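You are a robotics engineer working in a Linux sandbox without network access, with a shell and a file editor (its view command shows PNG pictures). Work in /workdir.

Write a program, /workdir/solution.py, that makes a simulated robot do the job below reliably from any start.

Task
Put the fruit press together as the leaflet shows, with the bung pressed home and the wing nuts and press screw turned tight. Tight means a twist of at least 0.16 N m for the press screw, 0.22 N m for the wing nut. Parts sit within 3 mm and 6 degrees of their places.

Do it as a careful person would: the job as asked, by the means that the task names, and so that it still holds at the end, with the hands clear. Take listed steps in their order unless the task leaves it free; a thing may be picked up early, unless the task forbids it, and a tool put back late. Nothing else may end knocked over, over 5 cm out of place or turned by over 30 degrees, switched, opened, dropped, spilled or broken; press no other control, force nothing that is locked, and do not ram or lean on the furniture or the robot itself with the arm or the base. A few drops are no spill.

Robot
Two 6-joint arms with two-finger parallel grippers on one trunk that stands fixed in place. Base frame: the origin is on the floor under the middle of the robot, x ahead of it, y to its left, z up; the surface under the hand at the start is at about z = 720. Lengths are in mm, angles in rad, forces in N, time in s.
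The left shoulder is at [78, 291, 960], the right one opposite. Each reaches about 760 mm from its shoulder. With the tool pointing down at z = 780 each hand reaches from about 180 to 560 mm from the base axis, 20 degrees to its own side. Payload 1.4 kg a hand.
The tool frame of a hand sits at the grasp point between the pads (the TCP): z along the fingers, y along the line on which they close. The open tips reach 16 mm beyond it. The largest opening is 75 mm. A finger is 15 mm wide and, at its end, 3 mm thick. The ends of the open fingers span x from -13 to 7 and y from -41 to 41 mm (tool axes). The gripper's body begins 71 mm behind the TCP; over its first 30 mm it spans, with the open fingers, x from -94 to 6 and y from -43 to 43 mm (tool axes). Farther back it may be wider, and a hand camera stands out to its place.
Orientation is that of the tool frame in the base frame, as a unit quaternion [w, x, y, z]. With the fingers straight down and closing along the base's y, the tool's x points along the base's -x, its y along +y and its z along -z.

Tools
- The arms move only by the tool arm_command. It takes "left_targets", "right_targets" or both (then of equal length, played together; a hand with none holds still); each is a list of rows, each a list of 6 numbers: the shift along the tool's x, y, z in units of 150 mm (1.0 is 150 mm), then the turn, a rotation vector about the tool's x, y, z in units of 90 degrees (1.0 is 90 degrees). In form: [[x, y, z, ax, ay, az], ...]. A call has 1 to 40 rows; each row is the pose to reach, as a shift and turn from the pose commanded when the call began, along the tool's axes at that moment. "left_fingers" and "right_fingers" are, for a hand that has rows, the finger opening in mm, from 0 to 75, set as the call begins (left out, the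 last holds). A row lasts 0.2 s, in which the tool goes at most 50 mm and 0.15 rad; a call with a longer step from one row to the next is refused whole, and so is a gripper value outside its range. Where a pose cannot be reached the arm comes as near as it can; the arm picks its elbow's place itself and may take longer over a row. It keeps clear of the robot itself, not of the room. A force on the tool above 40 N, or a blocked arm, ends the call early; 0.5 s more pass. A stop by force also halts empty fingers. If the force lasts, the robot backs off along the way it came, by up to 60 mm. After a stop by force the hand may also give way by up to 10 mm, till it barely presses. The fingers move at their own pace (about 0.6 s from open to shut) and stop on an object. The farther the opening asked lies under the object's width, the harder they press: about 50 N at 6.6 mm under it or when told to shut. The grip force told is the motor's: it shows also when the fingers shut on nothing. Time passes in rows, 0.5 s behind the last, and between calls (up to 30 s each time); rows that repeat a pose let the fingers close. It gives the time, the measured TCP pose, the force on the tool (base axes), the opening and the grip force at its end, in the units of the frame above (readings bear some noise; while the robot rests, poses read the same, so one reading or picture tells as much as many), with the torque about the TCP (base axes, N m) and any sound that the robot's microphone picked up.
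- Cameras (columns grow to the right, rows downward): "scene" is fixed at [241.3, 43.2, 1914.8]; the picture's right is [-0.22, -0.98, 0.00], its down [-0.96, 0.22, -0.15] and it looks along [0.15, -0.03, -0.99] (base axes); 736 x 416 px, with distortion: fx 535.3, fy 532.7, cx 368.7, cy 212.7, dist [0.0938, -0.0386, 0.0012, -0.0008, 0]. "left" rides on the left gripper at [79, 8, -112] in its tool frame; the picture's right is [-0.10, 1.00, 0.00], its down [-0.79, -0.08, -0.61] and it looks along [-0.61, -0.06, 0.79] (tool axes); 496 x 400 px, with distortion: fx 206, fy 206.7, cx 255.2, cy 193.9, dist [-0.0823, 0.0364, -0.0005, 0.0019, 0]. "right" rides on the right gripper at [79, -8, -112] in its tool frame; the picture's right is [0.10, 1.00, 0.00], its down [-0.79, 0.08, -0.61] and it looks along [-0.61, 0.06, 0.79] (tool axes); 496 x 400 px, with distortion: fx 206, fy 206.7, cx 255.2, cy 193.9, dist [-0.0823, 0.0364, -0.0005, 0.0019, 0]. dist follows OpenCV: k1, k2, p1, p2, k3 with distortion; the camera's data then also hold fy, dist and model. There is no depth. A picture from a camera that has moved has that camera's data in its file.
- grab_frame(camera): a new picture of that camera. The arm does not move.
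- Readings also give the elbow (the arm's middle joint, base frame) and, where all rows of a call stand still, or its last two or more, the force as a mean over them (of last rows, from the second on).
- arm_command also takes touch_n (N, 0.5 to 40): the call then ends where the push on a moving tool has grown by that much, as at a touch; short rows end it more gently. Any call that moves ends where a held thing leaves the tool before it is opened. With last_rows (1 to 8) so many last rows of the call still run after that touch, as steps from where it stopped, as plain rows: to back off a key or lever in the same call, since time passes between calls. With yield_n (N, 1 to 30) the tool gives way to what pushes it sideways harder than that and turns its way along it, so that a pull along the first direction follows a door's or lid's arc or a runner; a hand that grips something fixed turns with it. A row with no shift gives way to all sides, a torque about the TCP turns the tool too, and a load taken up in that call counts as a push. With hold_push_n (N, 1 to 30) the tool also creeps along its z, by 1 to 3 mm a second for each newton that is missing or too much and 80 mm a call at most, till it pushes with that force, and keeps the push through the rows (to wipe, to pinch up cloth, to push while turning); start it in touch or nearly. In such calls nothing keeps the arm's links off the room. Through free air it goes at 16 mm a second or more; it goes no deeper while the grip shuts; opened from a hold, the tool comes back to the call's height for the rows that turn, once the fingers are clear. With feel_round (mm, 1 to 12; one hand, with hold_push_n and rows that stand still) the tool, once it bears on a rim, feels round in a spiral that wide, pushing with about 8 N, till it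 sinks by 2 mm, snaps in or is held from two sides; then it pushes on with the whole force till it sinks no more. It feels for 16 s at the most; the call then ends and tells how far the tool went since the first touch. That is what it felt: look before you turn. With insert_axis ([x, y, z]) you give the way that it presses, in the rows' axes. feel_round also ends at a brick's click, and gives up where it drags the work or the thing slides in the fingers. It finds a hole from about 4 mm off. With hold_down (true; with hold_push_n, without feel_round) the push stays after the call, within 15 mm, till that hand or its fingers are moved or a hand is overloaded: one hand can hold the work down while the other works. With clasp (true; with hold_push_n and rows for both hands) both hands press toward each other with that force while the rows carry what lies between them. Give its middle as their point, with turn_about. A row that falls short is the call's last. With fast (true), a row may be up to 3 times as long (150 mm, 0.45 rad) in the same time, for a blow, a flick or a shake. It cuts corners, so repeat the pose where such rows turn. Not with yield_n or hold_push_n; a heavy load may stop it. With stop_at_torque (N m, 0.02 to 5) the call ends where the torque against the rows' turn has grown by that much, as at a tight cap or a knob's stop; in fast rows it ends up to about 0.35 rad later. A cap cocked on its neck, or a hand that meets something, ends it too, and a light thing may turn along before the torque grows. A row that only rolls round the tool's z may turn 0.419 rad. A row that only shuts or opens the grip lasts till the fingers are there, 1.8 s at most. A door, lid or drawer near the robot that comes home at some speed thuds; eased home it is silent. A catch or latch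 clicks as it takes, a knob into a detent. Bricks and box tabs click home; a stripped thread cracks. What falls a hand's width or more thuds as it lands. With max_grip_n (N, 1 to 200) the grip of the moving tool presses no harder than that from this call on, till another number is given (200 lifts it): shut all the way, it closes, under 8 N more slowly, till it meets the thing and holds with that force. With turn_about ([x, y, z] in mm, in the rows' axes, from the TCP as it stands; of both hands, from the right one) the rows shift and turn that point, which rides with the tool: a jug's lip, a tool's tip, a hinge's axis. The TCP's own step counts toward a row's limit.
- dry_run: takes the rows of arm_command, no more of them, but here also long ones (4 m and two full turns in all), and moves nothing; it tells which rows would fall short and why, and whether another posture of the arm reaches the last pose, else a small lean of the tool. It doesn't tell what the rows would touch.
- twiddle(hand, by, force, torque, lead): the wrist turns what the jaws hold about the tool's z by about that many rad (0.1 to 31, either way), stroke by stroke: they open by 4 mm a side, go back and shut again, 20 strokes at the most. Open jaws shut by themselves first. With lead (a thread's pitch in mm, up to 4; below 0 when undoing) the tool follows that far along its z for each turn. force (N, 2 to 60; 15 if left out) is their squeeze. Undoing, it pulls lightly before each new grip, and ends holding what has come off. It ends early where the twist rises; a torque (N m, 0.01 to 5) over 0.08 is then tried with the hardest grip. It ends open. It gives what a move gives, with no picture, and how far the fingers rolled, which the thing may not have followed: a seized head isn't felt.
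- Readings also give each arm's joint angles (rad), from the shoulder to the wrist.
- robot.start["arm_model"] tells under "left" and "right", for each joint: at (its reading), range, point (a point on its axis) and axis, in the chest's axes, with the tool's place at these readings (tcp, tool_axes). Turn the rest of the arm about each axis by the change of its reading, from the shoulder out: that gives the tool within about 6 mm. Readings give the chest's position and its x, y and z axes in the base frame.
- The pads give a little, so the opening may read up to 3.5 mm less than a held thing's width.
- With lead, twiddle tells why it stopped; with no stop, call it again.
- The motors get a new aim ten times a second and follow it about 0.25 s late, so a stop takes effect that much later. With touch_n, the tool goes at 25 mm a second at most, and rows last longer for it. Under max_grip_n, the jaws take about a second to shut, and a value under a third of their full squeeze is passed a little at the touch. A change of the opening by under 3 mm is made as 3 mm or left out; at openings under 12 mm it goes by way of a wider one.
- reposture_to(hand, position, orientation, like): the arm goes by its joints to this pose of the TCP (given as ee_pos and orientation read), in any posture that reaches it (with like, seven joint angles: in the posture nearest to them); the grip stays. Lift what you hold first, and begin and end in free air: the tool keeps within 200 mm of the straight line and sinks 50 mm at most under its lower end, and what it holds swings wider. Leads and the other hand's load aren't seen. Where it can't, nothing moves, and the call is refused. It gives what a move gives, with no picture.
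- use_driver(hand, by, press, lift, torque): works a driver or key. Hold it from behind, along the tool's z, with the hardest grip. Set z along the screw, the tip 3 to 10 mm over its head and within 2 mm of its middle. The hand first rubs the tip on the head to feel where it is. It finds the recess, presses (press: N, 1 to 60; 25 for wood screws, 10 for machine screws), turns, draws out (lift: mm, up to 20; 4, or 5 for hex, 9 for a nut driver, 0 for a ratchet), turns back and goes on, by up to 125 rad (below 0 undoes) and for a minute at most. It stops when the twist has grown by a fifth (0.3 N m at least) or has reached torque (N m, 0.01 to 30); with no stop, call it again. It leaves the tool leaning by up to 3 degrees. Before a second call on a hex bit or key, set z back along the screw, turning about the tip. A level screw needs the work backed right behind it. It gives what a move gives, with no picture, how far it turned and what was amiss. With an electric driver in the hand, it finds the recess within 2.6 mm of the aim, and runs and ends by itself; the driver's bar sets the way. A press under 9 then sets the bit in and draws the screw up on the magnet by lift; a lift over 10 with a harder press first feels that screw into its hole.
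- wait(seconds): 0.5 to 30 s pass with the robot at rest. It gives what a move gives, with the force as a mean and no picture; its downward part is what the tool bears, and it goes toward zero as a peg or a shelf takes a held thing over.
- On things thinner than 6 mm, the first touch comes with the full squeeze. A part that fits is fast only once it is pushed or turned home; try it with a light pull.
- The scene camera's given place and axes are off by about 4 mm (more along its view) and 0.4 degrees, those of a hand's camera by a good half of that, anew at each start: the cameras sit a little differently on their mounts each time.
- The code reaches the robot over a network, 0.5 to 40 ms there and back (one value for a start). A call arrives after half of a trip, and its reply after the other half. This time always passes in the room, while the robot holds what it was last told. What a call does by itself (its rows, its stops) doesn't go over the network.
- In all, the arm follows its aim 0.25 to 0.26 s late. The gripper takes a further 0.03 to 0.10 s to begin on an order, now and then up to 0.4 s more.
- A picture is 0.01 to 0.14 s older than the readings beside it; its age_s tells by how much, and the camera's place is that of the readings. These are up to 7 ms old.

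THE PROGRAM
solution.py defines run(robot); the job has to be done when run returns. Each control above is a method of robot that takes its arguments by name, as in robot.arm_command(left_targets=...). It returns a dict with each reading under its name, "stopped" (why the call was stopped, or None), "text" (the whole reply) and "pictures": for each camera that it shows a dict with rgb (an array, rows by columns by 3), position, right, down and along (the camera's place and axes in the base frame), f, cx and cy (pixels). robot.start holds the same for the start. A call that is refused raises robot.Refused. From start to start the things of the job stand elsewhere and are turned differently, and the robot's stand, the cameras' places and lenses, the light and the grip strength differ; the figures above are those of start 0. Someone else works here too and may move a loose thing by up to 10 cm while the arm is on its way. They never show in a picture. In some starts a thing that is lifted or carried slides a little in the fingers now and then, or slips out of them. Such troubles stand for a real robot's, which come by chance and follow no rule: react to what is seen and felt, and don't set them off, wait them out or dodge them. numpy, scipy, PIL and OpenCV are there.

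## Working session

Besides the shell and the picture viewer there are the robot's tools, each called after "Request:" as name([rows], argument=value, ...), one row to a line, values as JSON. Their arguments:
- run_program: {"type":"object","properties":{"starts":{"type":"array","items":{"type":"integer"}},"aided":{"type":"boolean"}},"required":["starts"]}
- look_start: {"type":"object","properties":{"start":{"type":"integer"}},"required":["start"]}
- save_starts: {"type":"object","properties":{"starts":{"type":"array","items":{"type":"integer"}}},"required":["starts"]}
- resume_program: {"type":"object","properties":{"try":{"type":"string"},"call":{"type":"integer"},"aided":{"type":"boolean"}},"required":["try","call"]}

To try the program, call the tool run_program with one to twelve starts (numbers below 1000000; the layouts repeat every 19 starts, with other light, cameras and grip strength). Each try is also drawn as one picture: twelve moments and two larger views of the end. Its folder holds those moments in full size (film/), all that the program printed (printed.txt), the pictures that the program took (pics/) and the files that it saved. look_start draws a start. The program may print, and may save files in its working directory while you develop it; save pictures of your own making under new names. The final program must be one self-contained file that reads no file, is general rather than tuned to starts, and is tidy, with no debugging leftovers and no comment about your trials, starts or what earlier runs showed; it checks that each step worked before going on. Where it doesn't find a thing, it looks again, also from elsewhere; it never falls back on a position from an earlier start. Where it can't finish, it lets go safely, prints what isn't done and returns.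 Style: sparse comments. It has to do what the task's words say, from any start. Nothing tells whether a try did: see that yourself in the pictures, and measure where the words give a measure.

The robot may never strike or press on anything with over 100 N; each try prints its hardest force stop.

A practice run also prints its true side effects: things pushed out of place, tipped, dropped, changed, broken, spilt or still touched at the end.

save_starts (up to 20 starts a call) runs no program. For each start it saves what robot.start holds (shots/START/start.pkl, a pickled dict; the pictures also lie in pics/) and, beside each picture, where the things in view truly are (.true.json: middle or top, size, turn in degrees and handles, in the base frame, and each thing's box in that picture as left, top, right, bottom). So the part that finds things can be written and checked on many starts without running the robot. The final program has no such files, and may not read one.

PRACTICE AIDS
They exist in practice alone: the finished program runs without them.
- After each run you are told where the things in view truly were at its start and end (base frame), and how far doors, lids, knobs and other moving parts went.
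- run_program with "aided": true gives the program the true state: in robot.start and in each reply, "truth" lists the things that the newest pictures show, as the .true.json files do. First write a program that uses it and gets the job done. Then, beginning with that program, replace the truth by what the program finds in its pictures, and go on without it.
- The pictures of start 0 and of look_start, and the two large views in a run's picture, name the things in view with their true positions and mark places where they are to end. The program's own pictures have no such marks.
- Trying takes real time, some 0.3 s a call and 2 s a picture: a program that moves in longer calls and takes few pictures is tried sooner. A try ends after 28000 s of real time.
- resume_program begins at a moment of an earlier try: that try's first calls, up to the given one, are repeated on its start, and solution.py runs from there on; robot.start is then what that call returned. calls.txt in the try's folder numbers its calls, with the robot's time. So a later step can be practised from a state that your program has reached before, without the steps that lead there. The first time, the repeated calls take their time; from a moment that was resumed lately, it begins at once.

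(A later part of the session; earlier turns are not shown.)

```bash
cd /workdir; cat src/c_shape.py src/d_arm.py
```

```text
# ---------------------------------------------------------------- the parts

class Part:
    """A part's edges for the cameras, its solids that hide things, its bulk and its holds."""

    def __init__(self, name, colour, period, face):
        self.name, self.colour, self.period = name, colour, period
        self.points, self.tangents, self.cones, self.solids = [], [], [], []
        self.bulk, self.holds, self.lopsided = [], [], False
        self.rests = [(np.eye(4), period, face)]
        self.frame = np.eye(4)

    def line(self, a, b, n):
        a, b = carry(self.frame, [a, b])
        self.points.append(a + np.outer(spaced(n), b - a))
        self.tangents.append(np.tile(unit(b - a), (n, 1)))

    def loop(self, corners, n):
        for a, b, k in zip(corners, np.roll(corners, -1, 0), np.resize(n, len(corners))):
            self.line(a, b, k)

    def circle(self, z, r, n, x=0.0, y=0.0):
        ring = ngon(1, n, 0.1)
        self.points.append(carry(self.frame, at_height(ring * r + [x, y], z)))
        self.tangents.append(at_height(ring[:, ::-1] * [-1, 1], 0) @ self.frame[:3, :3].T)

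    def solid(self, outline, z0, z1, top=None):
        top = outline if top is None else top
        self.solids.append(carry(self.frame, np.r_[at_height(outline, z0), at_height(top, z1)]))

    def prism(self, outline, z0, z1, around, upright):
        self.solid(outline, z0, z1)
        self.loop(at_height(outline, z0), around)
        self.loop(at_height(outline, z1), around)
        for corner in outline:
            self.line([*corner, z0], [*corner, z1], upright)

    def cone(self, z0, z1, r0, r1, n, x=0.0, y=0.0):
        self.solid(ngon(r0, 16) + [x, y], z0, z1, ngon(r1, 16) + [x, y])
        if n:
            self.cones.append((*carry(self.frame, [[x, y, z0], [x, y, z1]]), r0, r1, n))

    def box(self, w, h, z0, z1, x=0.0, y=0.0, corner=0.0, wall=1e3):
        centre = self.frame @ shift(x, y, (z0 + z1) / 2)
        self.bulk.append((centre, (w / 2, h / 2, (z1 - z0) / 2, corner, wall)))

    def drum(self, r, z0, z1, x=0.0, y=0.0, wall=1e3):
        self.box(2 * r, 2 * r, z0, z1, x, y, r, wall)

    def rod(self, r, z0, z1, n, ends, x=0.0, y=0.0):
        self.cone(z0, z1, r, r, n, x, y)
        self.drum(r, z0, z1, x, y)
        for z, k in zip((z0, z1), ends):
            if k:
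                self.circle(z, r, k, x, y)

    def slab(self, w, h, z0, z1, around, upright, x=0.0, y=0.0):
        self.prism(rect(w, h, x, y), z0, z1, around, upright)
        self.box(w, h, z0, z1, x, y)

    def hold(self, centre, yaws, width, cost=0.0):
        """The pads may close on centre, along each of these headings."""
        self.holds += [(self.frame @ pose(rz(yaw - 90), centre), width, cost) for yaw in yaws]

    def rest(self, R, period, face):
        """A way to lie on the table; face is the height at which it shows most."""
        corners = np.vstack(self.solids) @ R.T
        low, high = corners.min(0), corners.max(0)
        self.rests.append((pose(R, -np.r_[(low + high)[:2] / 2, low[2]]), period, face))

    def finish(self):
        self.points, self.tangents = np.vstack(self.points), np.vstack(self.tangents)
        self.planes = [np.unique(ConvexHull(v).equations.round(4), axis=0) for v in self.solids]
        self.centres = np.array([(v.min(0) + v.max(0)) / 2 for v in self.solids])
        self.radii = np.array([np.linalg.norm(v - c, axis=1).max() for v, c in zip(self.solids, self.centres)])
        corners = np.vstack(self.solids)
        self.corners = corners[ConvexHull(corners).vertices]
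        self.middle = (corners.min(0) + corners.max(0)) / 2
        self.size = np.linalg.norm(corners - self.middle, axis=1).max()
        rng, areas = np.random.default_rng(0), np.array([ConvexHull(v).area for v in self.solids])
        picks = rng.choice(len(areas), 60, p=areas / areas.sum())
        self.spots = np.array([rng.dirichlet(np.full(len(self.solids[k]), 0.15)) @ self.solids[k] for k in picks])
        return self

    def edges(self, eye):
        """Edge points and directions, with the outlines of round parts as seen from eye."""
        points, tangents = [self.points], [self.tangents]
        for a, b, r0, r1, n in self.cones:
            z = unit(b - a)
            height = (eye - a) @ z
            out = eye - a - height * z
            c = np.clip((r0 + (r1 - r0) * height / np.linalg.norm(b - a)) / np.linalg.norm(out), -1, 1)
            for side in (-1, 1):
                radial = c * unit(out) + side * np.sqrt(1 - c * c) * np.cross(z, unit(out))
                p, q = a + r0 * radial, b + r1 * radial
                points.append(p + np.outer(spaced(n), q - p))
                tangents.append(np.tile(unit(q - p), (n, 1)))
        return np.vstack(points), np.vstack(tangents)

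    def hides(self, eye, points):
        sight = points - eye
        near = pierced(sight, self.centres - eye, self.radii)
        hidden = np.zeros(len(points), bool)
        for k in np.flatnonzero(near.any(0)):
            rays, planes = np.flatnonzero(near[:, k] & ~hidden), self.planes[k]
            rate = sight[rays] @ planes[:, :3].T
            t = -(planes[:, :3] @ eye + planes[:, 3] + 0.3) / np.where(np.abs(rate) < 1e-9, 1e-9, rate)
            enter = np.where(rate <= -1e-9, t, 0).max(1, initial=0)
            hidden[rays] = enter < np.where(rate > -1e-9, t, 1).min(1, initial=1)
        return hidden


def pierced(sight, centres, radii):
    """Which lines of sight from the origin pass through which balls."""
    along = np.clip(unit(sight) @ centres.T, 0, np.linalg.norm(sight, axis=1)[:, None])
    return (centres ** 2).sum(1) + along * (along - 2 * unit(sight) @ centres.T) < radii ** 2


FLOOR, SHOULDER, STUD_TOP = 26.0, 154.0, 184.0
POST, PIN, DRAIN = 100.0, 73.0, -76.4
SLOTS = [pose(rz(15 + 30 * k)) @ shift(56) for k in range(12)]
POCKETS = [shift(44 * i, 42 * j, 4) for i in (-1, 0, 1) for j in (1.5, 0.5, -0.5, -1.5)]
AROUND = np.arange(0, 180, 15)


def make_base():
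    base = Part("base", "steel", 360, 30)
    base.rod(92.4, 19, FLOOR, 0, (48, 0))
    base.circle(37.5, 92.4, 48)
    base.circle(37.5, 88.7, 48)
    base.drum(92.4, 0, 37.5, wall=4)
    outer, inner = ngon(92.4, 24), ngon(88.7, 24)
    for k in range(24):
        base.solid(np.array([outer[k], outer[k - 1], inner[k], inner[k - 1]]), FLOOR, 37.5)
    base.circle(FLOOR, 6.5, 16, x=DRAIN)
    for y in (-PIN, 0, PIN):
        base.rod(3.3, FLOOR, FLOOR + 11, 2, (0, 0), y=y)
    for side in (-1, 1):
        base.rod(7, 16.5, SHOULDER, 16, (0, 8), y=side * POST)
        base.rod(4, SHOULDER, STUD_TOP, 5, (0, 6), y=side * POST)
        base.slab(46, 49.5, 0, 16.5, 6, 2, y=side * 94.75)
    base.slab(176, 41, 0, 15.5, [0, 6], 2)
    return base.finish()


def make_leaflet():
    leaflet = Part("leaflet", "cream", 360, 0)
    leaflet.frame = pose(ry(30))
    leaflet.loop(np.array([[0, -210, 0], [0, 210, 0], [0, 210, 297], [0, -210, 297.0]]), [24, 16])
    for y, z in grid(np.arange(-175, 176, 70), [0, 100, 200]):
        leaflet.solid(rect(2, 76, 1, y), z - 4, z + 100)
    leaflet.box(60, 426, 0, 300, 28)
    return leaflet.finish()


def make_rack():
    rack = Part("rack", "brown", 180, 29)
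    rack.slab(131.6, 175.7, 0, 29, 16, 3)
    return rack.finish()


def make_block():
    block = Part("block", "brown", 90, 45)
    block.slab(51.6, 51.6, 0, 50, 6, 5)
    block.circle(50, 7.3, 8)
    return block.finish()


def make_stave():
    stave = Part("stave", "wood", 180, 50)
    stave.slab(10, 20, 2, 96, [0, 2], 8)
    for z0, z1 in ((96, 98), (2, 0)):
        stave.solid(rect(10, 20), z0, z1, rect(7, 17))
        stave.loop(at_height(rect(7, 17), z1), [1, 3])
    stave.box(7, 17, 0, 98)
    stave.hold((0, 0, 88), [90], 20)
    stave.hold((0, 0, 88), [0], 10)
    stave.rests = []
    stave.rest(ry(90), 180, 9)
    stave.rest(rx(90), 180, 15)
    return stave.finish()


def make_beam():
    beam = Part("cross beam", "red", 180, 14)
    beam.slab(232, 32, 0, 15.5, [24, 4], 2)
    beam.rod(14.1, 15.5, 26, 1, (0, 20))
    beam.circle(26, 7.2, 12)
    for x in (-POST, POST):
        beam.circle(15.5, 4.6, 12, x=x)
    beam.hold((0, 0, 10), [90], 32)
    return beam.finish()


def make_cage():
    cage = Part("basket cage", "red", 180, 45)
    slope = np.tan(np.radians(15))
    rib = np.array([[50.5, 10.7], [61.4, 10.7]])
    rib = np.r_[rib, (rib[::-1] * [1, -1]) @ rz(30)[:2, :2].T]
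    for k in range(12):
        cage.frame = pose(rz(15 + 30 * k))
        for z0, z1 in ((0, 13), (59.7, 72)):
            cage.solid(rib, z0, z1)
            for a, b in ((47, 50.5), (61.4, 65.1)):
                cage.solid(np.array([[a, -a * slope], [a, a * slope], [b, b * slope], [b, -b * slope]]), z0, z1)
            for r, z in itertools.product((47, 65.1), (z0, z1)):
                cage.line([r, -r * slope, z], [r, r * slope, z], 2)
            cage.loop(at_height(rect(10.9, 21.4, 55.95), z1 - 0.5), [1, 2])
        if k % 3 == 2:
            cage.prism(rib, 13, 59.7, 0, 4)
        cage.hold((56, 0, 66), [0], 18.1)
    cage.frame = np.eye(4)
    cage.drum(66.5, 0, 72, wall=19.5)
    for x in (-PIN, PIN):
        cage.rod(9, 0, 6, 0, (12, 12), x=x)
        cage.circle(6, 4.5, 12, x=x)
    return cage.finish()


def make_strainer():
    strainer = Part("strainer disc", "steel", 0, 4)
    strainer.rod(45.3, 0, 3.4, 0, (0, 48))
    strainer.rod(17, 3.4, 20, 3, (20, 20))
    strainer.circle(20, 3.8, 10)
    strainer.hold((0, 0, 14), AROUND, 34)
    return strainer.finish()


def make_ram():
    ram = Part("press ram", "wood", 0, 15)
    ram.rod(45.4, 0, 15.6, 2, (40, 40))
    ram.rod(14.8, 15.6, 88, 10, (0, 20))
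    ram.hold((0, 0, 76), AROUND, 29.6)
    return ram.finish()


def make_bung():
    bung = Part("bung", "cream", 0, 12)
    profile = ((0, 4.8), (1.5, 6.1), (7.2, 6.1), (7.3, 9), (11, 9), (14.7, 7.2), (21.6, 7.2), (25.4, 9), (31.6, 9))
    for ((z0, r0), (z1, r1)), n in zip(zip(profile, profile[1:]), (0, 3, 0, 2, 2, 3, 2, 3)):
        bung.cone(z0, z1, r0, r1, n)
    for z, r, n in ((0, 4.8, 10), (7.2, 9, 14), (31.6, 8.6, 14)):
        bung.circle(z, r, n)
    bung.drum(6.1, 0, 7.2)
    bung.drum(9, 7.2, 31.6)
    bung.hold((0, 0, 27.5), AROUND, 18)
    bung.rests, bung.lopsided = [], True
    bung.rest(ry(90), 360, 11)
    return bung.finish()


def make_nut():
    nut = Part("wing nut", "brass", 180, 12)
    nut.rod(8.4, 0, 11, 3, (14, 14))
    nut.circle(0, 4.5, 8)
    nut.circle(11, 4.5, 8)
    wing = np.array([[9, 0.5], [20, 11], [20, 18], [17, 21], [12, 19.3], [7, 10.5]])
    for yaw in (0, 180):
        nut.frame = pose(rz(yaw) @ rx(90))
        nut.prism(wing, -1.8, 1.8, [5, 3, 2, 3, 4, 0], 0)
        nut.box(11, 16, -1.8, 1.8, 14.5, 13)
    nut.frame = np.eye(4)
    nut.hold((0, 0, 14.5), [0], 40)
    nut.rest(rx(90), 360, 10)
    return nut.finish()


def make_screw():
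    screw = Part("press screw", "black", 180, 96)
    screw.rod(6, 0, 80, 16, (8, 0))
    screw.rod(10.8, 80, 102, 4, (16, 16))
    screw.hold((0, 0, 92), [90], 21.6)
    for yaw in (0, 180):
        screw.frame = pose(rz(yaw) @ ry(90), (0, 0, 92.4))
        screw.rod(6.4, 10, 42, 8, (0, 10))
    screw.frame = np.eye(4)
    return screw.finish()


class Thing:
    """A part in the room. It may ride on another thing or in a hand."""

    def __init__(self, part, local=None, holder=None):
        self.part, self.local, self.holder = part, local, holder
        self.last_seen = None

    @property
    def found(self):
        return self.local is not None and (not isinstance(self.holder, Thing) or self.holder.found)

    @property
    def pose(self):
        return self.local if self.holder is None else self.holder.pose @ self.local

    @property
    def middle(self):
        return carry(self.pose, self.part.middle)

    def put(self, where, holder=None):
        self.holder = holder
        self.local = where if holder is None else inv(holder.pose) @ where

    def lose(self):
        self.last_seen, self.local, self.holder = self.middle, None, None

    def rides(self, other):
        return self is other or isinstance(self.holder, Thing) and self.holder.rides(other)


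# ---------------------------------------------------------------- the arms

STIFFNESS = np.array([80.0, 80.0, 80.0, 9.5, 9.5, 9.5])
FRICTION = np.radians([0.37, 1.17, 0.92, 0.87, 0.67, 0.67])
TRAIL = np.radians([0.2, 0.07, 0.03, 0.04, 0.1, 0.06])
PLAY = np.radians([0, 0, 0, 0.13, 0.12, 0.2])
FLEX = np.radians([0, 0, 0, 0.42, 0, 0])
DROOP = np.radians([0, 0.3, 0.1, 0, 0, 0])


def finger_balls():
    """x, y, z and radius, with y from the pad."""
    balls = []
    for z in (14.5, 11, 7, 3, -2, -8, -15, -24, -35, -47):
        r = np.interp(-z, [-16, 0, 20, 40, 55], [2.6, 5, 12, 20, 26]) / 2
        far = np.interp(-z, [-16, 0, 18, 35, 48], [-5, -15, -35, -60, -94])
        n = min(int((8 - far) / (2 * r)) + 1, 5)
        balls += [(x, r, z, r) for x in np.linspace(far + r, 8 - r, n)]
    return np.array(balls)


FINGER = np.r_[finger_balls(), [(x, 17, -68, 15) for x in (-80, -55, -30, -5)]]
PALM = np.array([(x, y, -74, 15) for x in (-80, -55, -30, -5) for y in (-32, -11, 11, 32)]
                + [(-44, 0, z, 33) for z in (-105, -130, -155)])


def camera_pose(picture):
    axes = np.array([picture["right"], picture["down"], picture["along"]]).T
    return pose(Rotation.from_matrix(axes).as_matrix(), picture["position"])


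class Mount:
    """The fixed camera's error of place, learnt from what it sees."""

    jitter = spread(0.05, 0.05, 0.05, 0.003, 0.003, 0.003)

    def __init__(self, picture):
        self.side = "scene"
        self.given = camera_pose(picture)
        self.errors = np.zeros(6)
        self.doubt = np.diag(np.r_[4, 4, 6, np.radians([0.3] * 3)] ** 2)

    def camera(self, q, errors):
        return displaced(self.given, errors)


class Arm:
    """An arm with soft joints. Its errors of stand, joints and camera are learnt from its pictures."""

    jitter = spread(0.6, 0.6, 0.5, 0.1, 0.1, 0.1)

    def __init__(self, robot, side):
        self.robot, self.side = robot, side
        self.sign = 1 if side == "left" else -1
        self.chain = Chain(robot.start, side)
        self.errors = np.radians(-0.6) * np.eye(17)[4]
        self.doubt = np.diag(np.r_[6, 6, 6, np.radians([0.65, 0.65, 0.35, 0.15, 0.25, 1.9, 1.5, 2.5]),
                                   2, 2, 2, np.radians([0.15, 0.15, 0.15])] ** 2)
        self.way, self.slack, self.sag = np.zeros(6), np.zeros(6), np.zeros(6)
        self.friction = FRICTION.copy()
        self.note(robot.start)
        self.aim = self.motors.copy()
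        self.lens = inv(self.chain.fk(self.motors)) @ camera_pose(robot.start["pictures"][side])
        x, y, z = self.lens[:3, 3]
        self.stalk = np.array([(s * x, y, z - 9, 8) for s in (0, 0.2, 0.4, 0.6, 0.8)] + [(x + 8, y, z - 9, 17)])
        self.correction = np.eye(4)
        self.cargo = None
        self.aligned = False

    def note(self, reply):
        q = np.array(reply[self.side + "_joint angles"])[JOINTS]
        J, rounding = self.chain.jacobian(q)[:3], reply[self.side + "_ee_pos"] - self.chain.fk(q)[:3, 3]
        self.motors = q + J.T @ np.linalg.solve(J @ J.T + 5e3 * np.eye(3), rounding)
        self.gap = reply[self.side + "_finger_gap"]
        self.force = np.array(reply.get(self.side + "_mean force", reply[self.side + "_contact_force"]))
        self.torque = np.array(reply[self.side + "_ft_torque"])

    @property
    def q(self):
        return self.motors - TRAIL * self.slack

    @property
    def pose(self):
        return self.tool(self.q)

    def stand(self, errors):
        centre = pose(p=self.chain.shoulder)
        return centre @ nudge(errors[:6]) @ inv(centre)

    def bend(self, q, errors):
        load = self.chain.loads(q)
        return np.r_[0, errors[6:11]] + DROOP + FLEX * load + PLAY * np.tanh(load / 0.05)

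    def camera(self, q, errors):
        return self.stand(errors) @ self.chain.fk(q + self.bend(q, errors)) @ self.lens @ nudge(errors[11:])

    def tool(self, q):
        return self.correction @ self.stand(self.errors) @ self.chain.fk(q + self.bend(q, self.errors))

    def solve(self, goals, exact=True):
        links = self.chain.ik(inv(self.correction @ self.stand(self.errors)) @ goals)
        q = links - np.r_[0, self.errors[6:11]]
        for _ in range(2 * exact):
            q = links - self.bend(q, self.errors)
        return q

    def hand_balls(self, gap):
        """Balls that fill the hand, in the tool frame, for one or more openings."""
        half = np.asarray(gap, float)[..., None, None] / 2
        finger = FINGER + half * [0, 1, 0, 0]
        fixed = np.broadcast_to(np.r_[PALM, self.stalk], finger.shape[:-2] + (len(PALM) + len(self.stalk), 4))
        return np.concatenate([finger, finger * [1, -1, 1, 1], fixed], -2)

    def link_balls(self, q):
        points = carry(self.stand(self.errors), self.chain.frames(q)[1])
        shoulder, elbow, wrist, yaw, roll = (points[..., j, :] for j in range(1, 6))
        centres = [a + t * (b - a) for a, b in ((shoulder, elbow), (elbow, wrist)) for t in (0.2, 0.4, 0.6, 0.8, 1)]
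        centres = np.stack(centres + [(wrist + yaw) / 2, yaw, roll], -2)
        return np.concatenate([centres, np.full(centres.shape[:-1] + (1,), 42.0)], -1)

    def balls(self, q, gap):
        hand = self.hand_balls(gap)
        centres = carry(self.tool(q), hand[..., :3])
        radii = np.broadcast_to(hand[..., 3:], centres.shape[:-1] + (1,))
        return np.concatenate([np.concatenate([centres, radii], -1), self.link_balls(q)], -2)

    def send(self, aims, fingers=None, **options):
        """Plays joint aims as rows."""
        poses = [self.chain.fk(self.aim)]
        for goal in self.chain.fk(np.array(aims)):
            step = offset(inv(poses[-1]) @ goal)
            n = int(max(np.linalg.norm(step[:3]) / 48, np.linalg.norm(step[3:]) / 0.145)) + 1
            poses += list(between(poses[-1], goal, np.arange(1, n + 1) / n))
        if fingers is not None:
            options[self.side + "_fingers"] = float(np.clip(fingers, 0, 75))
        for i in range(0, len(poses) - 1, 40):
            rows = offset(inv(poses[i]) @ np.array(poses[i + 1:i + 41])) / np.repeat([150, np.pi / 2], 3)
            reply = self.robot.arm_command(**{self.side + "_targets": rows.tolist()}, **options)
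            self.note(reply)
            if reply["stopped"] or any("reach" in key for key in reply):
                self.reset()
                raise Failed("the arm was stopped")
        self.aim = np.array(aims[-1])

    def reset(self):
        """Tells the arm to stay where it is, so that its aim is known again."""
        self.aim, self.way = self.motors.copy(), np.zeros(6)
        here = self.chain.fk(self.aim)
        try:
            self.note(self.robot.reposture_to(
                hand=self.side, position=here[:3, 3].tolist(), like=np.insert(self.aim, 2, 0).tolist(),
                orientation=np.roll(Rotation.from_matrix(here[:3, :3]).as_quat(), 1).tolist()))
        except self.robot.Refused:
            pass

    def follow(self, path, push=None, free=True, rest=1, **options):
        """Goes through joint poses, one a row, leading the joints by their friction and by the push."""
        path = np.array(list(path) + [path[-1]] * rest)
        before, aims = self.motors, []
        for q, last in zip(path, [self.q, *path]):
            self.way = np.clip(self.way + (q - last) / 0.001, -1, 1)
            aims.append(q + self.sag + self.way * (self.friction + TRAIL))
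        if push is not None:
            levers = self.chain.jacobian(path) * np.repeat([1e-3, 1], 3)[:, None]
            aims = aims + (np.asarray(push)[..., None] * levers).sum(-2) / STIFFNESS
        recent = np.r_[[self.q], path][-rest - 6:]
        travelled = np.abs(recent[-1] - recent[0]) > 0.015
        self.send(aims, **options)
        self.slack = np.where(travelled, self.way, np.clip(self.slack + (self.motors - before) / TRAIL, -1, 1))
        if free:
            short = np.clip(path[-1] - self.q, -0.03, 0.03) * (np.abs(self.way) > 0.99)
            self.sag += np.where(travelled, 0.35, 0.6) * short
            self.friction += 0.06 * travelled * self.way * short

    def sweep(self, corners, pace=40.0, **options):
        """Goes through corners in joint space, easing in and out."""
        corners = np.array([self.q, *corners])
        fine = np.vstack([np.linspace(a, b, 12, endpoint=False) for a, b in zip(corners, corners[1:])] + [corners[-1:]])
        poses = self.chain.fk(fine)
        steps = offset(inv(poses[:-1]) @ poses[1:])
        rows = np.maximum(np.linalg.norm(steps[:, :3], axis=1), 300 * np.linalg.norm(steps[:, 3:], axis=1)) / pace
        length = np.r_[0, np.cumsum(rows + 1e-9)]
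        n = int(length[-1] + 2.5)
        speed = np.minimum(1, np.minimum((np.arange(n) + 1) / 2, (n - np.arange(n)) / 3.5))
        marks = np.cumsum(speed) / speed.sum() * length[-1]
        self.follow(np.transpose([np.interp(marks, length, joint) for joint in fine.T]), **options)

    def line(self, goal, pace=12.0, **options):
        path = self.solve(between(self.pose, goal, np.linspace(0.25, 1, 4)))
        if self.chain.margin(path).min() < -0.1:
            raise Failed("the way is out of reach")
        self.sweep(path, pace, **options)

    def miss(self, goal, point=(0, 0, 0)):
        return carry(goal, point) - carry(self.pose, point)

    def settle(self, goal, within=0.8, point=(0, 0, 0), tries=4, free=True):
        """Creeps on till the point of the tool is where the goal has it."""
        for _ in range(tries):
            error = np.r_[self.miss(goal, point), displacement(self.pose, goal)[3:]] * np.repeat([1, 80], 3)
            if np.linalg.norm(error[:2]) < within and np.abs(error[2:]).max() < 2 * within:
                return
            J = self.chain.jacobian(self.q, carry(self.pose, point)) * np.repeat([1, 80], 3)[:, None]
            options = []
            for used in itertools.product((False, True), repeat=6):
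                step = np.zeros(6)
                step[list(used)] = np.linalg.lstsq(J[:, list(used)], error, rcond=None)[0]
                left = ((error - J @ step) ** 2 @ [1, 1, 0.25, 1, 1, 1]
                        + (0.002 * J[:, list(used)]).T ** 2 @ [1, 1, 0.25, 1, 1, 1] @ np.ones(sum(used)))
                options.append((left, step))
            step = min(options, key=lambda option: option[0])[1]
            if not step.any():
                return
            self.way[step == 0] *= 0.5
            self.follow([self.q + step], free=free, rest=2)

    def relax(self, fingers=None):
        """Takes the spring out of the joints."""
        self.way = np.zeros(6)
        self.send([self.motors + self.sag] * 2, fingers)

    def fingers(self, opening):
        self.send([self.aim], opening)
```

```bash
cd /workdir; cat src/e_vision.py
```

```text
# ---------------------------------------------------------------- pictures

# Brightness, red to green and green to blue, as logarithms against the table: middle and spread.
COLOURS = {
    "steel": ((0.55, -0.145, -0.15), (0.5, 0.06, 0.06)),
    "brown": ((-0.7, 0.22, 0.2), (0.4, 0.09, 0.14)),
    "wood": ((-0.1, 0.17, 0.34), (0.5, 0.08, 0.11)),
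    "red": ((-0.4, 0.8, 0.0), (0.9, 0.35, 0.2)),
    "black": ((-0.7, -0.11, -0.12), (0.45, 0.07, 0.07)),
    "brass": ((0.2, 0.06, 0.55), (0.9, 0.09, 0.22)),
    "cream": ((0.85, -0.12, -0.02), (0.35, 0.06, 0.07)),
}
WORK_AREA = (240.0, 770.0, -470.0, 620.0)


def around(point, half):
    return point[0] - half, point[0] + half, point[1] - half, point[1] + half


class View:
    def __init__(self, picture, mount, q, balls):
        self.mount, self.q, self.balls = mount, q, balls
        self.pose = mount.camera(q, mount.errors)
        self.focal = np.array([picture["f"], picture.get("fy", picture["f"])])
        self.centre = np.array([picture["cx"], picture["cy"]], float)
        self.dist = np.array(picture.get("dist", np.zeros(5)), float)
        self.rgb = cv2.GaussianBlur(picture["rgb"].astype(np.float32), (0, 0), 0.6)
        self.root = np.sqrt(self.rgb + 10)
        self.size = np.array(self.rgb.shape[1::-1])
        self.maps = {}

    @property
    def eye(self):
        return self.pose[:3, 3]

    def project(self, points):
        local = (points - self.eye) @ self.pose[:3, :3]
        depth = np.maximum(local[..., 2], 1e-3)
        x, y = (np.clip(local[..., i] / depth, -2, 2) for i in (0, 1))
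        k1, k2, p1, p2, k3 = self.dist
        r = x * x + y * y
        g = np.maximum(1 + r * (k1 + r * (k2 + r * k3)), 0.7) + 2 * (p1 * y + p2 * x)
        return np.stack([x * g + p2 * r, y * g + p1 * r], -1) * self.focal + self.centre

    def inside(self, uv):
        return ((uv > 3) & (uv < self.size - 4)).all(-1)

    def open_to(self, points):
        """Which points are in the picture and not behind an arm."""
        clear = self.inside(self.project(points))
        balls = carry(self.pose, self.balls[:, :3]) - self.eye
        clear[clear] = ~pierced(points[clear] - self.eye, balls, self.balls[:, 3]).any(1)
        return clear

    def sample(self, image, uv, method=cv2.INTER_LINEAR):
        uv = uv.astype(np.float32)
        return np.concatenate([cv2.remap(image, uv[i:i + 30000], None, method) for i in range(0, len(uv), 30000)])

    def pixel_size(self, point):
        return max((point - self.eye) @ self.pose[:3, 2], 20) / self.focal[0]

    def colour(self, name):
        """How much each pixel looks like the colour, 0 to 1."""
        if "tone" not in self.maps:
            logs = np.log(self.rgb + 8)
            table = at_height(grid(np.arange(290, 660, 15), np.arange(-400, 500, 15)), TABLE)
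            table = table[self.open_to(table)]
            logs -= np.median(self.sample(logs, self.project(table)[None])[0] if len(table) > 30 else logs, 0 if len(table) > 30 else (0, 1))
            self.maps["tone"] = logs @ np.float32([[1 / 3, 1, 0], [1 / 3, -1, 1], [1 / 3, 0, -1]])
        if name not in self.maps:
            middle, width = np.float32(COLOURS[name])
            self.maps[name] = np.exp(-0.25 * (((self.maps["tone"] - middle) / width) ** 2).sum(2) ** 1.5)
        return self.maps[name]

    def grain(self, blur):
        """The direction of the edge at each pixel, as a vector at twice its angle."""
        if blur not in self.maps:
            gx, gy = (cv2.Sobel(self.root, -1, i, 1 - i) / 8 for i in (1, 0))
            tensor = np.dstack([(gx * gx - gy * gy).sum(2), 2 * (gx * gy).sum(2), (gx * gx + gy * gy).sum(2)])
            tensor /= tensor[..., 2:] + 0.12
            self.maps[blur] = cv2.GaussianBlur(tensor[..., :2], (0, 0), blur)
        return self.maps[blur]

    def normals(self, points, tangents):
        along = unit(self.project(points + 0.5 * tangents) - self.project(points))
        return along[..., ::-1] * [-1, 1]

    def support(self, points, normals, blur):
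        """Summed agreement of the picture with each set of edge points."""
        grain = self.sample(self.grain(blur), self.project(points).reshape(-1, points.shape[-2], 2))
        nx, ny = np.moveaxis(normals, -1, 0)
        grain = grain.reshape(points.shape[:-1] + (2,))
        return (grain[..., 0] * (nx * nx - ny * ny) + grain[..., 1] * 2 * nx * ny).sum(-1)

    def match(self, uv, normals, reach):
        """How far along its normal the nearest clear edge lies from each point, and how clear it is."""
        steps = np.arange(-reach - 1.5, reach + 1.51, 0.5)
        lines = uv[:, None] + normals[:, None] * steps[:, None]
        along = normals[:, None, ::-1] * [1, -1]
        profile = sum(self.sample(self.root, lines + k * along, cv2.INTER_CUBIC) for k in (-1, 0, 1)) / 3
        slope = np.linalg.norm(profile[:, 2:] - profile[:, :-2], axis=2)
        peak = (slope[:, 1:-1] >= slope[:, 2:]) & (slope[:, 1:-1] > slope[:, :-2])
        merit = peak * np.minimum(slope[:, 1:-1], 1.5) * np.exp(-(steps[2:-2] / reach) ** 2)
        i, j = np.arange(len(uv)), merit.argmax(1) + 1
        a, b, c = slope[i, j - 1], slope[i, j], slope[i, j + 1]
        fine = np.clip(0.25 * (a - c) / np.minimum(a - 2 * b + c, -1e-6), -0.5, 0.5)
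        return steps[j + 1] + fine, peak.any(1) * np.clip((b - 0.15) / 0.5, 0, 1)


class Room:
    """What stands where, and the fitting of that to pictures."""

    def __init__(self, arms):
        self.arms, self.things = arms, []

    def add(self, part, local=None, holder=None):
        self.things.append(Thing(part, local, holder))
        return self.things[-1]

    def known(self):
        return [thing for thing in self.things if thing.found]

    def covered(self, view, points, things=None):
        things = self.known() if things is None else things
        hidden = ~view.open_to(points)
        if things:
            poses = np.array([thing.pose for thing in things])
            middles = carry(poses, [[thing.part.middle] for thing in things])[:, 0]
            near = pierced(points - view.eye, middles - view.eye, np.array([thing.part.size for thing in things]))
            for thing, M, rays in zip(things, inv(poses), near.T):
                rays = rays & ~hidden
                if rays.any():
                    hidden[rays] = thing.part.hides(carry(M, view.eye), carry(M, points[rays]))
        return hidden

    def outline(self, view, things):
        """The edge points of things that the view shows, their directions and whose they are."""
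        points, tangents, owners = [np.zeros((0, 3))], [np.zeros((0, 3))], [np.zeros(0, int)]
        for k, thing in enumerate(things):
            M = thing.pose
            p, t = thing.part.edges(carry(inv(M), view.eye))
            points.append(carry(M, p))
            tangents.append(t @ M[:3, :3].T)
            owners.append(np.full(len(p), k))
        points, tangents, owners = np.vstack(points), np.vstack(tangents), np.concatenate(owners)
        shown = ~self.covered(view, points) & (np.abs((unit(points - view.eye) * tangents).sum(1)) < 0.985)
        return points[shown], tangents[shown], owners[shown]

    def family(self, thing):
        return [other for other in self.known() if other.rides(thing)]

    def agreement(self, views, thing):
        """How well the views bear the thing out, 0 to 1, and how many edge points they show of it."""
        hits, count = 0.0, 0
        for view in views:
            points, tangents, _ = self.outline(view, [thing])
            if len(points):
                normals = view.normals(points, tangents)
                gap, weight = view.match(view.project(points), normals, 1.5)
                grain = view.sample(view.grain(0.5), view.project(points)[None])[0]
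                lined_up = (grain * np.c_[normals[:, 0] ** 2 - normals[:, 1] ** 2, 2 * normals.prod(1)]).sum(1)
                hits += ((weight > 0.05) * (lined_up > 0.5 * np.linalg.norm(grain, axis=1)) * np.exp(-(gap / 0.9) ** 4)).sum()
                count += len(points)
        return hits / (count + 3), count

    def tint(self, views, thing):
        """How much of the thing shows its colour."""
        values, others = [], [other for other in self.known() if other is not thing]
        spots = carry(thing.pose, thing.part.spots)
        for view in views:
            shown = spots[~self.covered(view, spots, others)]
            if len(shown):
                values += list(view.sample(view.colour(thing.part.colour), view.project(shown)[None])[0])
        return np.sum(values) / (len(values) + 1)

    def shade(self, views, point):
        """How bright a small spot is against the surface round it, as a logarithm."""
        probes, ratios = point + at_height(np.r_[ngon(2, 4), ngon(10, 8)], 0), [0.0]
        for view in views:
            if view.open_to(probes).all():
                light = np.log(view.sample(view.rgb, view.project(probes)[None])[0].mean(1) + 8)
                ratios.append(light[:4].mean() - np.median(light[4:]))
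        return np.mean(ratios)

    def adjust(self, views, movers, marks=(), reaches=(3, 2, 1.5), learn=False):
        """Fits the movers (thing: spread) to the views. With marks, things that stay, it fits the cameras too."""
        things = [t for t in self.known() if t in marks or any(t.rides(mover) for mover in movers)]
        cameras = learn or bool(marks)
        mounts = list(dict.fromkeys(view.mount for view in views)) if cameras else []
        bases = {**movers, **{m: np.linalg.cholesky(m.doubt) for m in mounts},
                 **{view: view.mount.jitter for view in views if cameras}}
        ends = np.cumsum([basis.shape[1] for basis in bases.values()])
        slot = {key: slice(end - basis.shape[1], end) for (key, basis), end in zip(bases.items(), ends)}
        x, first = np.zeros(ends[-1]), {thing: thing.pose for thing in movers}
        links = {view: np.zeros((6, len(x))) for view in views}
        given = {view: view.mount.camera(view.q, view.mount.errors) for view in views}
        for view in views if cameras else []:
            probes = [view.mount.camera(view.q, view.mount.errors + 0.01 * d) for d in bases[view.mount].T]
            links[view][:, slot[view.mount]] = 100 * displacement(given[view], np.array(probes)).T
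            links[view][:, slot[view]] = bases[view]
        if cameras:
            stack = np.vstack([links[view] / np.repeat([1, 0.003], 3)[:, None] for view in views])
            moved = np.concatenate([displacement(given[view], view.pose) / np.repeat([1, 0.003], 3) for view in views])
            x = np.linalg.solve(stack.T @ stack + 1e-3 * np.eye(len(x)), stack.T @ moved)

        def apply():
            for thing, basis in movers.items():
                thing.put(displaced(first[thing], basis @ x[slot[thing]]), thing.holder)
            for view in views if cameras else []:
                errors = view.mount.errors + bases[view.mount] @ x[slot[view.mount]]
                view.pose = displaced(view.mount.camera(view.q, errors), bases[view] @ x[slot[view]])

        information = np.eye(len(x))
        for reach in reaches:
            found = {}
            for view in views:
                points, tangents, owners = self.outline(view, things)
                if len(points):
                    uv, normals = view.project(points), view.normals(points, tangents)
                    gap, weight = view.match(uv, normals, reach)
                    local = inv(np.array([t.pose for t in things]))[owners] @ np.c_[points, np.ones(len(uv))][..., None]
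                    found[view] = local, owners, uv + normals * gap[:, None], normals, weight
            for _ in range(2):
                information, pull = np.eye(len(x)), -x
                poses = np.array([thing.pose for thing in things])
                for view, (local, owners, target, normals, weight) in found.items():
                    points = (poses[owners] @ local)[:, :3, 0]
                    uv = view.project(points)
                    gap = ((target - uv) * normals).sum(1)
                    rate = np.stack([((view.project(points + d) - uv) * normals).sum(1) for d in 0.1 * np.eye(3)], 1) * 10
                    J = -np.c_[rate, np.cross(points - view.eye, rate)] @ links[view]
                    for thing, basis in movers.items():
                        own = np.array([t.rides(thing) for t in things])[owners]
                        J[own, slot[thing]] = np.c_[rate, np.cross(points - thing.pose[:3, 3], rate)][own] @ basis
                    w = weight / (1 + (gap / (0.3 * reach)) ** 2) ** 2 / 0.6 ** 2
                    information = information + J.T @ (J * w[:, None])
                    pull = pull + J.T @ (w * gap)
                x = x + np.linalg.solve(information, pull)
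                apply()
        doubt = np.linalg.inv(information)
        for mount in mounts if learn else []:
            mount.errors = mount.errors + bases[mount] @ x[slot[mount]]
            mount.doubt = bases[mount] @ doubt[slot[mount], slot[mount]] @ bases[mount].T

    def swivel(self, view, things, limit):
        """Turns the view's camera, by up to limit degrees, to where it best shows the things."""
        for half, step, blur in ((limit, 0.9, 2.5), (1.0, 0.33, 1.0)):
            points, tangents, _ = self.outline(view, things)
            if len(points) < 30:
                return
            thin = len(points) // 160 + 1
            points, tangents = points[::thin], tangents[::thin]
            spins = turn(np.radians(grid(span(half, step), span(half, step), span(half, 2 * step))) @ view.pose[:3, :3].T)
            scores = view.support((points - view.eye) @ spins + view.eye, view.normals(points, tangents), blur)
            view.pose = pose(spins[scores.argmax()] @ view.pose[:3, :3], view.eye)

    def choose(self, views, thing, poses, blur):
        """Puts the thing at the one of these poses that the views bear out best."""
        moves, scores = poses @ inv(thing.pose), np.zeros(len(poses))
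        for view in views:
            points, tangents, _ = self.outline(view, self.family(thing))
            if len(points) > 5:
                thin = len(points) // 100 + 1
                for i in range(0, len(poses), 1500):
                    M = moves[i:i + 1500]
                    moved = carry(M, points[::thin])
                    normals = view.normals(moved, tangents[::thin] @ np.swapaxes(M[:, :3, :3], 1, 2))
                    scores[i:i + 1500] += view.support(moved, normals, blur)
        if scores.any():
            thing.put(poses[scores.argmax()], thing.holder)

    def best_views(self, views, point, n):
        """The views that show the place most closely."""
        probes = point + np.r_[np.eye(3), -np.eye(3)[:2]] * 12
        merits = [(~self.covered(view, probes)).mean() ** 2 / view.pixel_size(point) for view in views]
        return [views[i] for i in np.argsort(merits)[::-1][:n] if merits[i] > 0]

    def vacant(self, view):
        """The pixels that show none of the known things."""
        mask = np.ones(view.rgb.shape[:2], np.uint8)
        for thing in self.known():
            for solid in thing.part.solids:
                corners = carry(thing.pose, solid)
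                if ((corners - view.eye) @ view.pose[:3, 2]).min() > 20:
                    cv2.fillConvexPoly(mask, cv2.convexHull(np.int32(view.project(corners).round())), 0)
        return np.float32(cv2.erode(mask, np.ones((3, 3))))

    def hints(self, views, thing, area, level):
        """Places in the area where the colours suggest the thing, best first, each with a way to lie."""
        x0, x1, y0, y1 = area
        step = 1.5 if thing.part.size < 30 else 3.0
        xs, ys = np.arange(x0, x1, step), np.arange(y0, y1, step)
        places, hints = grid(xs, ys), []
        masks = [self.vacant(view) if level == TABLE else np.ones_like(view.rgb[..., 0]) for view in views]
        for rest, period, face in thing.part.rests:
            points = at_height(places, level + face)
            coarse = points.reshape(len(xs), len(ys), 3)[2::4, 2::4]
            total, weights = 0.0, 5e-2
            for view, mask in zip(views, masks):
                shown = np.float32(view.open_to(coarse.reshape(-1, 3))).reshape(coarse.shape[:2])
                if shown.any():
                    uv = view.project(points).reshape(len(xs), len(ys), 2)
                    weight = cv2.resize(shown, uv.shape[1::-1]) * view.sample(mask, uv) / view.pixel_size(points.mean(0))
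                    total, weights = total + weight * view.sample(view.colour(thing.part.colour), uv), weights + weight
            if np.ndim(total) == 0:
                break
            plan, best = np.float32(total / weights), np.zeros((len(xs), len(ys)), np.float32)
            half = int(thing.part.size / step) + 8
            for yaw in np.arange(0, period or 1, 15):
                mask = np.zeros((2 * half + 1,) * 2, np.uint8)
                for solid in thing.part.solids:
                    corners = carry(pose(rz(yaw)) @ rest, solid)[:, 1::-1] / step + half
                    cv2.fillConvexPoly(mask, cv2.convexHull(np.int32(corners.round())), 1)
                ring = cv2.dilate(mask, np.ones((11, 11))) - cv2.dilate(mask, np.ones((3, 3)))
                best = np.maximum(best, cv2.filter2D(plan, -1, np.float32(mask / mask.sum() - 0.8 * ring / ring.sum())))
            peaks = np.flatnonzero((best == cv2.dilate(best, np.ones((13, 13)))) & (best > 0.06))
            hints += [(best.flat[i], places[i], rest, period) for i in peaks]
        return [hint[1:] for hint in sorted(hints, key=lambda hint: -hint[0])]

    def try_at(self, views, thing, place, rest, period, level, half):
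        """Tries all turns and small shifts of the thing about a place, and leaves it at the best."""
        pixel = min(view.pixel_size(np.r_[place, level]) for view in views)
        step = max(1.5 * pixel, half / 5)
        shifts = at_height(grid(span(half, step), span(half, step)), 0)
        turns = span(15, min(15, np.degrees(1.5 * step / thing.part.size))) if period else np.zeros(1)
        best = (-np.inf,)
        for yaw in np.arange(0, period or 1, 30):
            thing.put(pose(rz(yaw), (*place, level)) @ rest)
            centre, scores, count = np.r_[place, level], 0.0, 15
            for view in views:
                points, tangents, _ = self.outline(view, self.family(thing))
                if len(points):
                    thin = len(points) // 120 + 1
                    spun = (points[::thin] - centre) @ np.swapaxes(rz(turns), 1, 2) + centre
                    normals = view.normals(spun, tangents[::thin] @ np.swapaxes(rz(turns), 1, 2))
                    scores = scores + view.support(spun[:, None] + shifts[:, None], normals[:, None], 1.0)
                    count += spun.shape[1]
            if count > 15 and scores.max() / count > best[0]:
                i, j = np.unravel_index(scores.argmax(), scores.shape)
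                best = scores.max() / count, pose(rz(yaw + turns[i]), centre + shifts[j]) @ rest
        if len(best) > 1:
            thing.put(best[1])

    def merit(self, views, thing):
        fit, count = self.agreement(views, thing)
        return fit * min(1.0, 0.5 + self.tint(views, thing) / 0.4) * min(1.0, count / 50 if len(views) > 1 else count / 25)

    def absent(self, view, thing):
        """Whether the view plainly shows the thing's place without it."""
        others = [other for other in self.known() if not other.rides(thing)]
        shown = ~self.covered(view, carry(thing.pose, thing.part.spots), others)
        return shown.mean() > 0.5 and self.tint([view], thing) < 0.08 and self.agreement([view], thing)[0] < 0.2

    def refine(self, views, thing, reaches=(3, 2, 1.5)):
        """Fits a thing that rests on something level, also turned end for end, and tells how well it fits."""
        results, centre = [], pose(p=thing.middle)
        for start in [thing.pose] + [centre @ pose(rz(180)) @ inv(centre) @ thing.pose] * thing.part.lopsided:
            thing.put(start, thing.holder)
            self.adjust(views, {thing: spread(4, 4, 0.4, az=8)}, reaches=reaches)
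            results.append((self.merit(views, thing), thing.local))
        merit, thing.local = max(results, key=lambda result: result[0])
        return merit

    def search(self, views, thing, area=WORK_AREA, level=TABLE, least=0.42, tries=5):
        """Looks for the thing on the table; if it isn't found, it keeps no place."""
        best = (least, None)
        thing.local = thing.holder = None
        taken = self.known()
        hints = [hint for hint in self.hints(views, thing, area, level)
                 if self.room_at(np.r_[hint[0], level + 5], taken) > 0]
        for place, rest, period in hints[:tries]:
            thing.local = None
            near = self.best_views(views, np.r_[place, level + 15], 3)
            if near:
                self.try_at(near, thing, place, rest, period, level, 6 + thing.part.size / 8)
                merit = self.refine(near, thing)
                dbg("  try", thing, merit)
                if merit > best[0] and self.room_at(carry(thing.pose, thing.part.spots), taken) > -1.5:
                    best = merit, thing.pose
                if best[0] > 0.62:
                    break
        thing.local = best[1]
        return thing.found

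    def room_at(self, points, things):
        points = np.atleast_2d(points)
        return self.clearance(np.c_[points, np.zeros(len(points))], things, floor=False)

    def clearance(self, balls, things, cap=40.0, floor=True):
        """The least distance of each set of balls from the things and the table."""
        flat = balls.reshape(-1, 4)
        gaps = np.minimum(flat[:, 2] - flat[:, 3] - TABLE, cap) if floor else np.full(len(flat), cap)
        for thing in things:
            reach = thing.part.size + cap + flat[:, 3]
            near = np.flatnonzero(((flat[:, :3] - thing.middle) ** 2).sum(1) < reach ** 2)
            for frame, (hx, hy, hz, corner, wall) in thing.part.bulk if len(near) else []:
                x, y, z = (np.abs(carry(inv(thing.pose @ frame), flat[near, :3])) - [hx - corner, hy - corner, hz]).T
                side = np.hypot(np.maximum(x, 0), np.maximum(y, 0)) + np.minimum(np.maximum(x, y), 0) - corner
                side = np.maximum(side, -side - wall)
                gap = np.hypot(np.maximum(side, 0), np.maximum(z, 0)) + np.minimum(np.maximum(side, z), 0)
                gaps[near] = np.minimum(gaps[near], gap - flat[near, 3])
        return gaps.reshape(balls.shape[:-1]).min(-1)
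```

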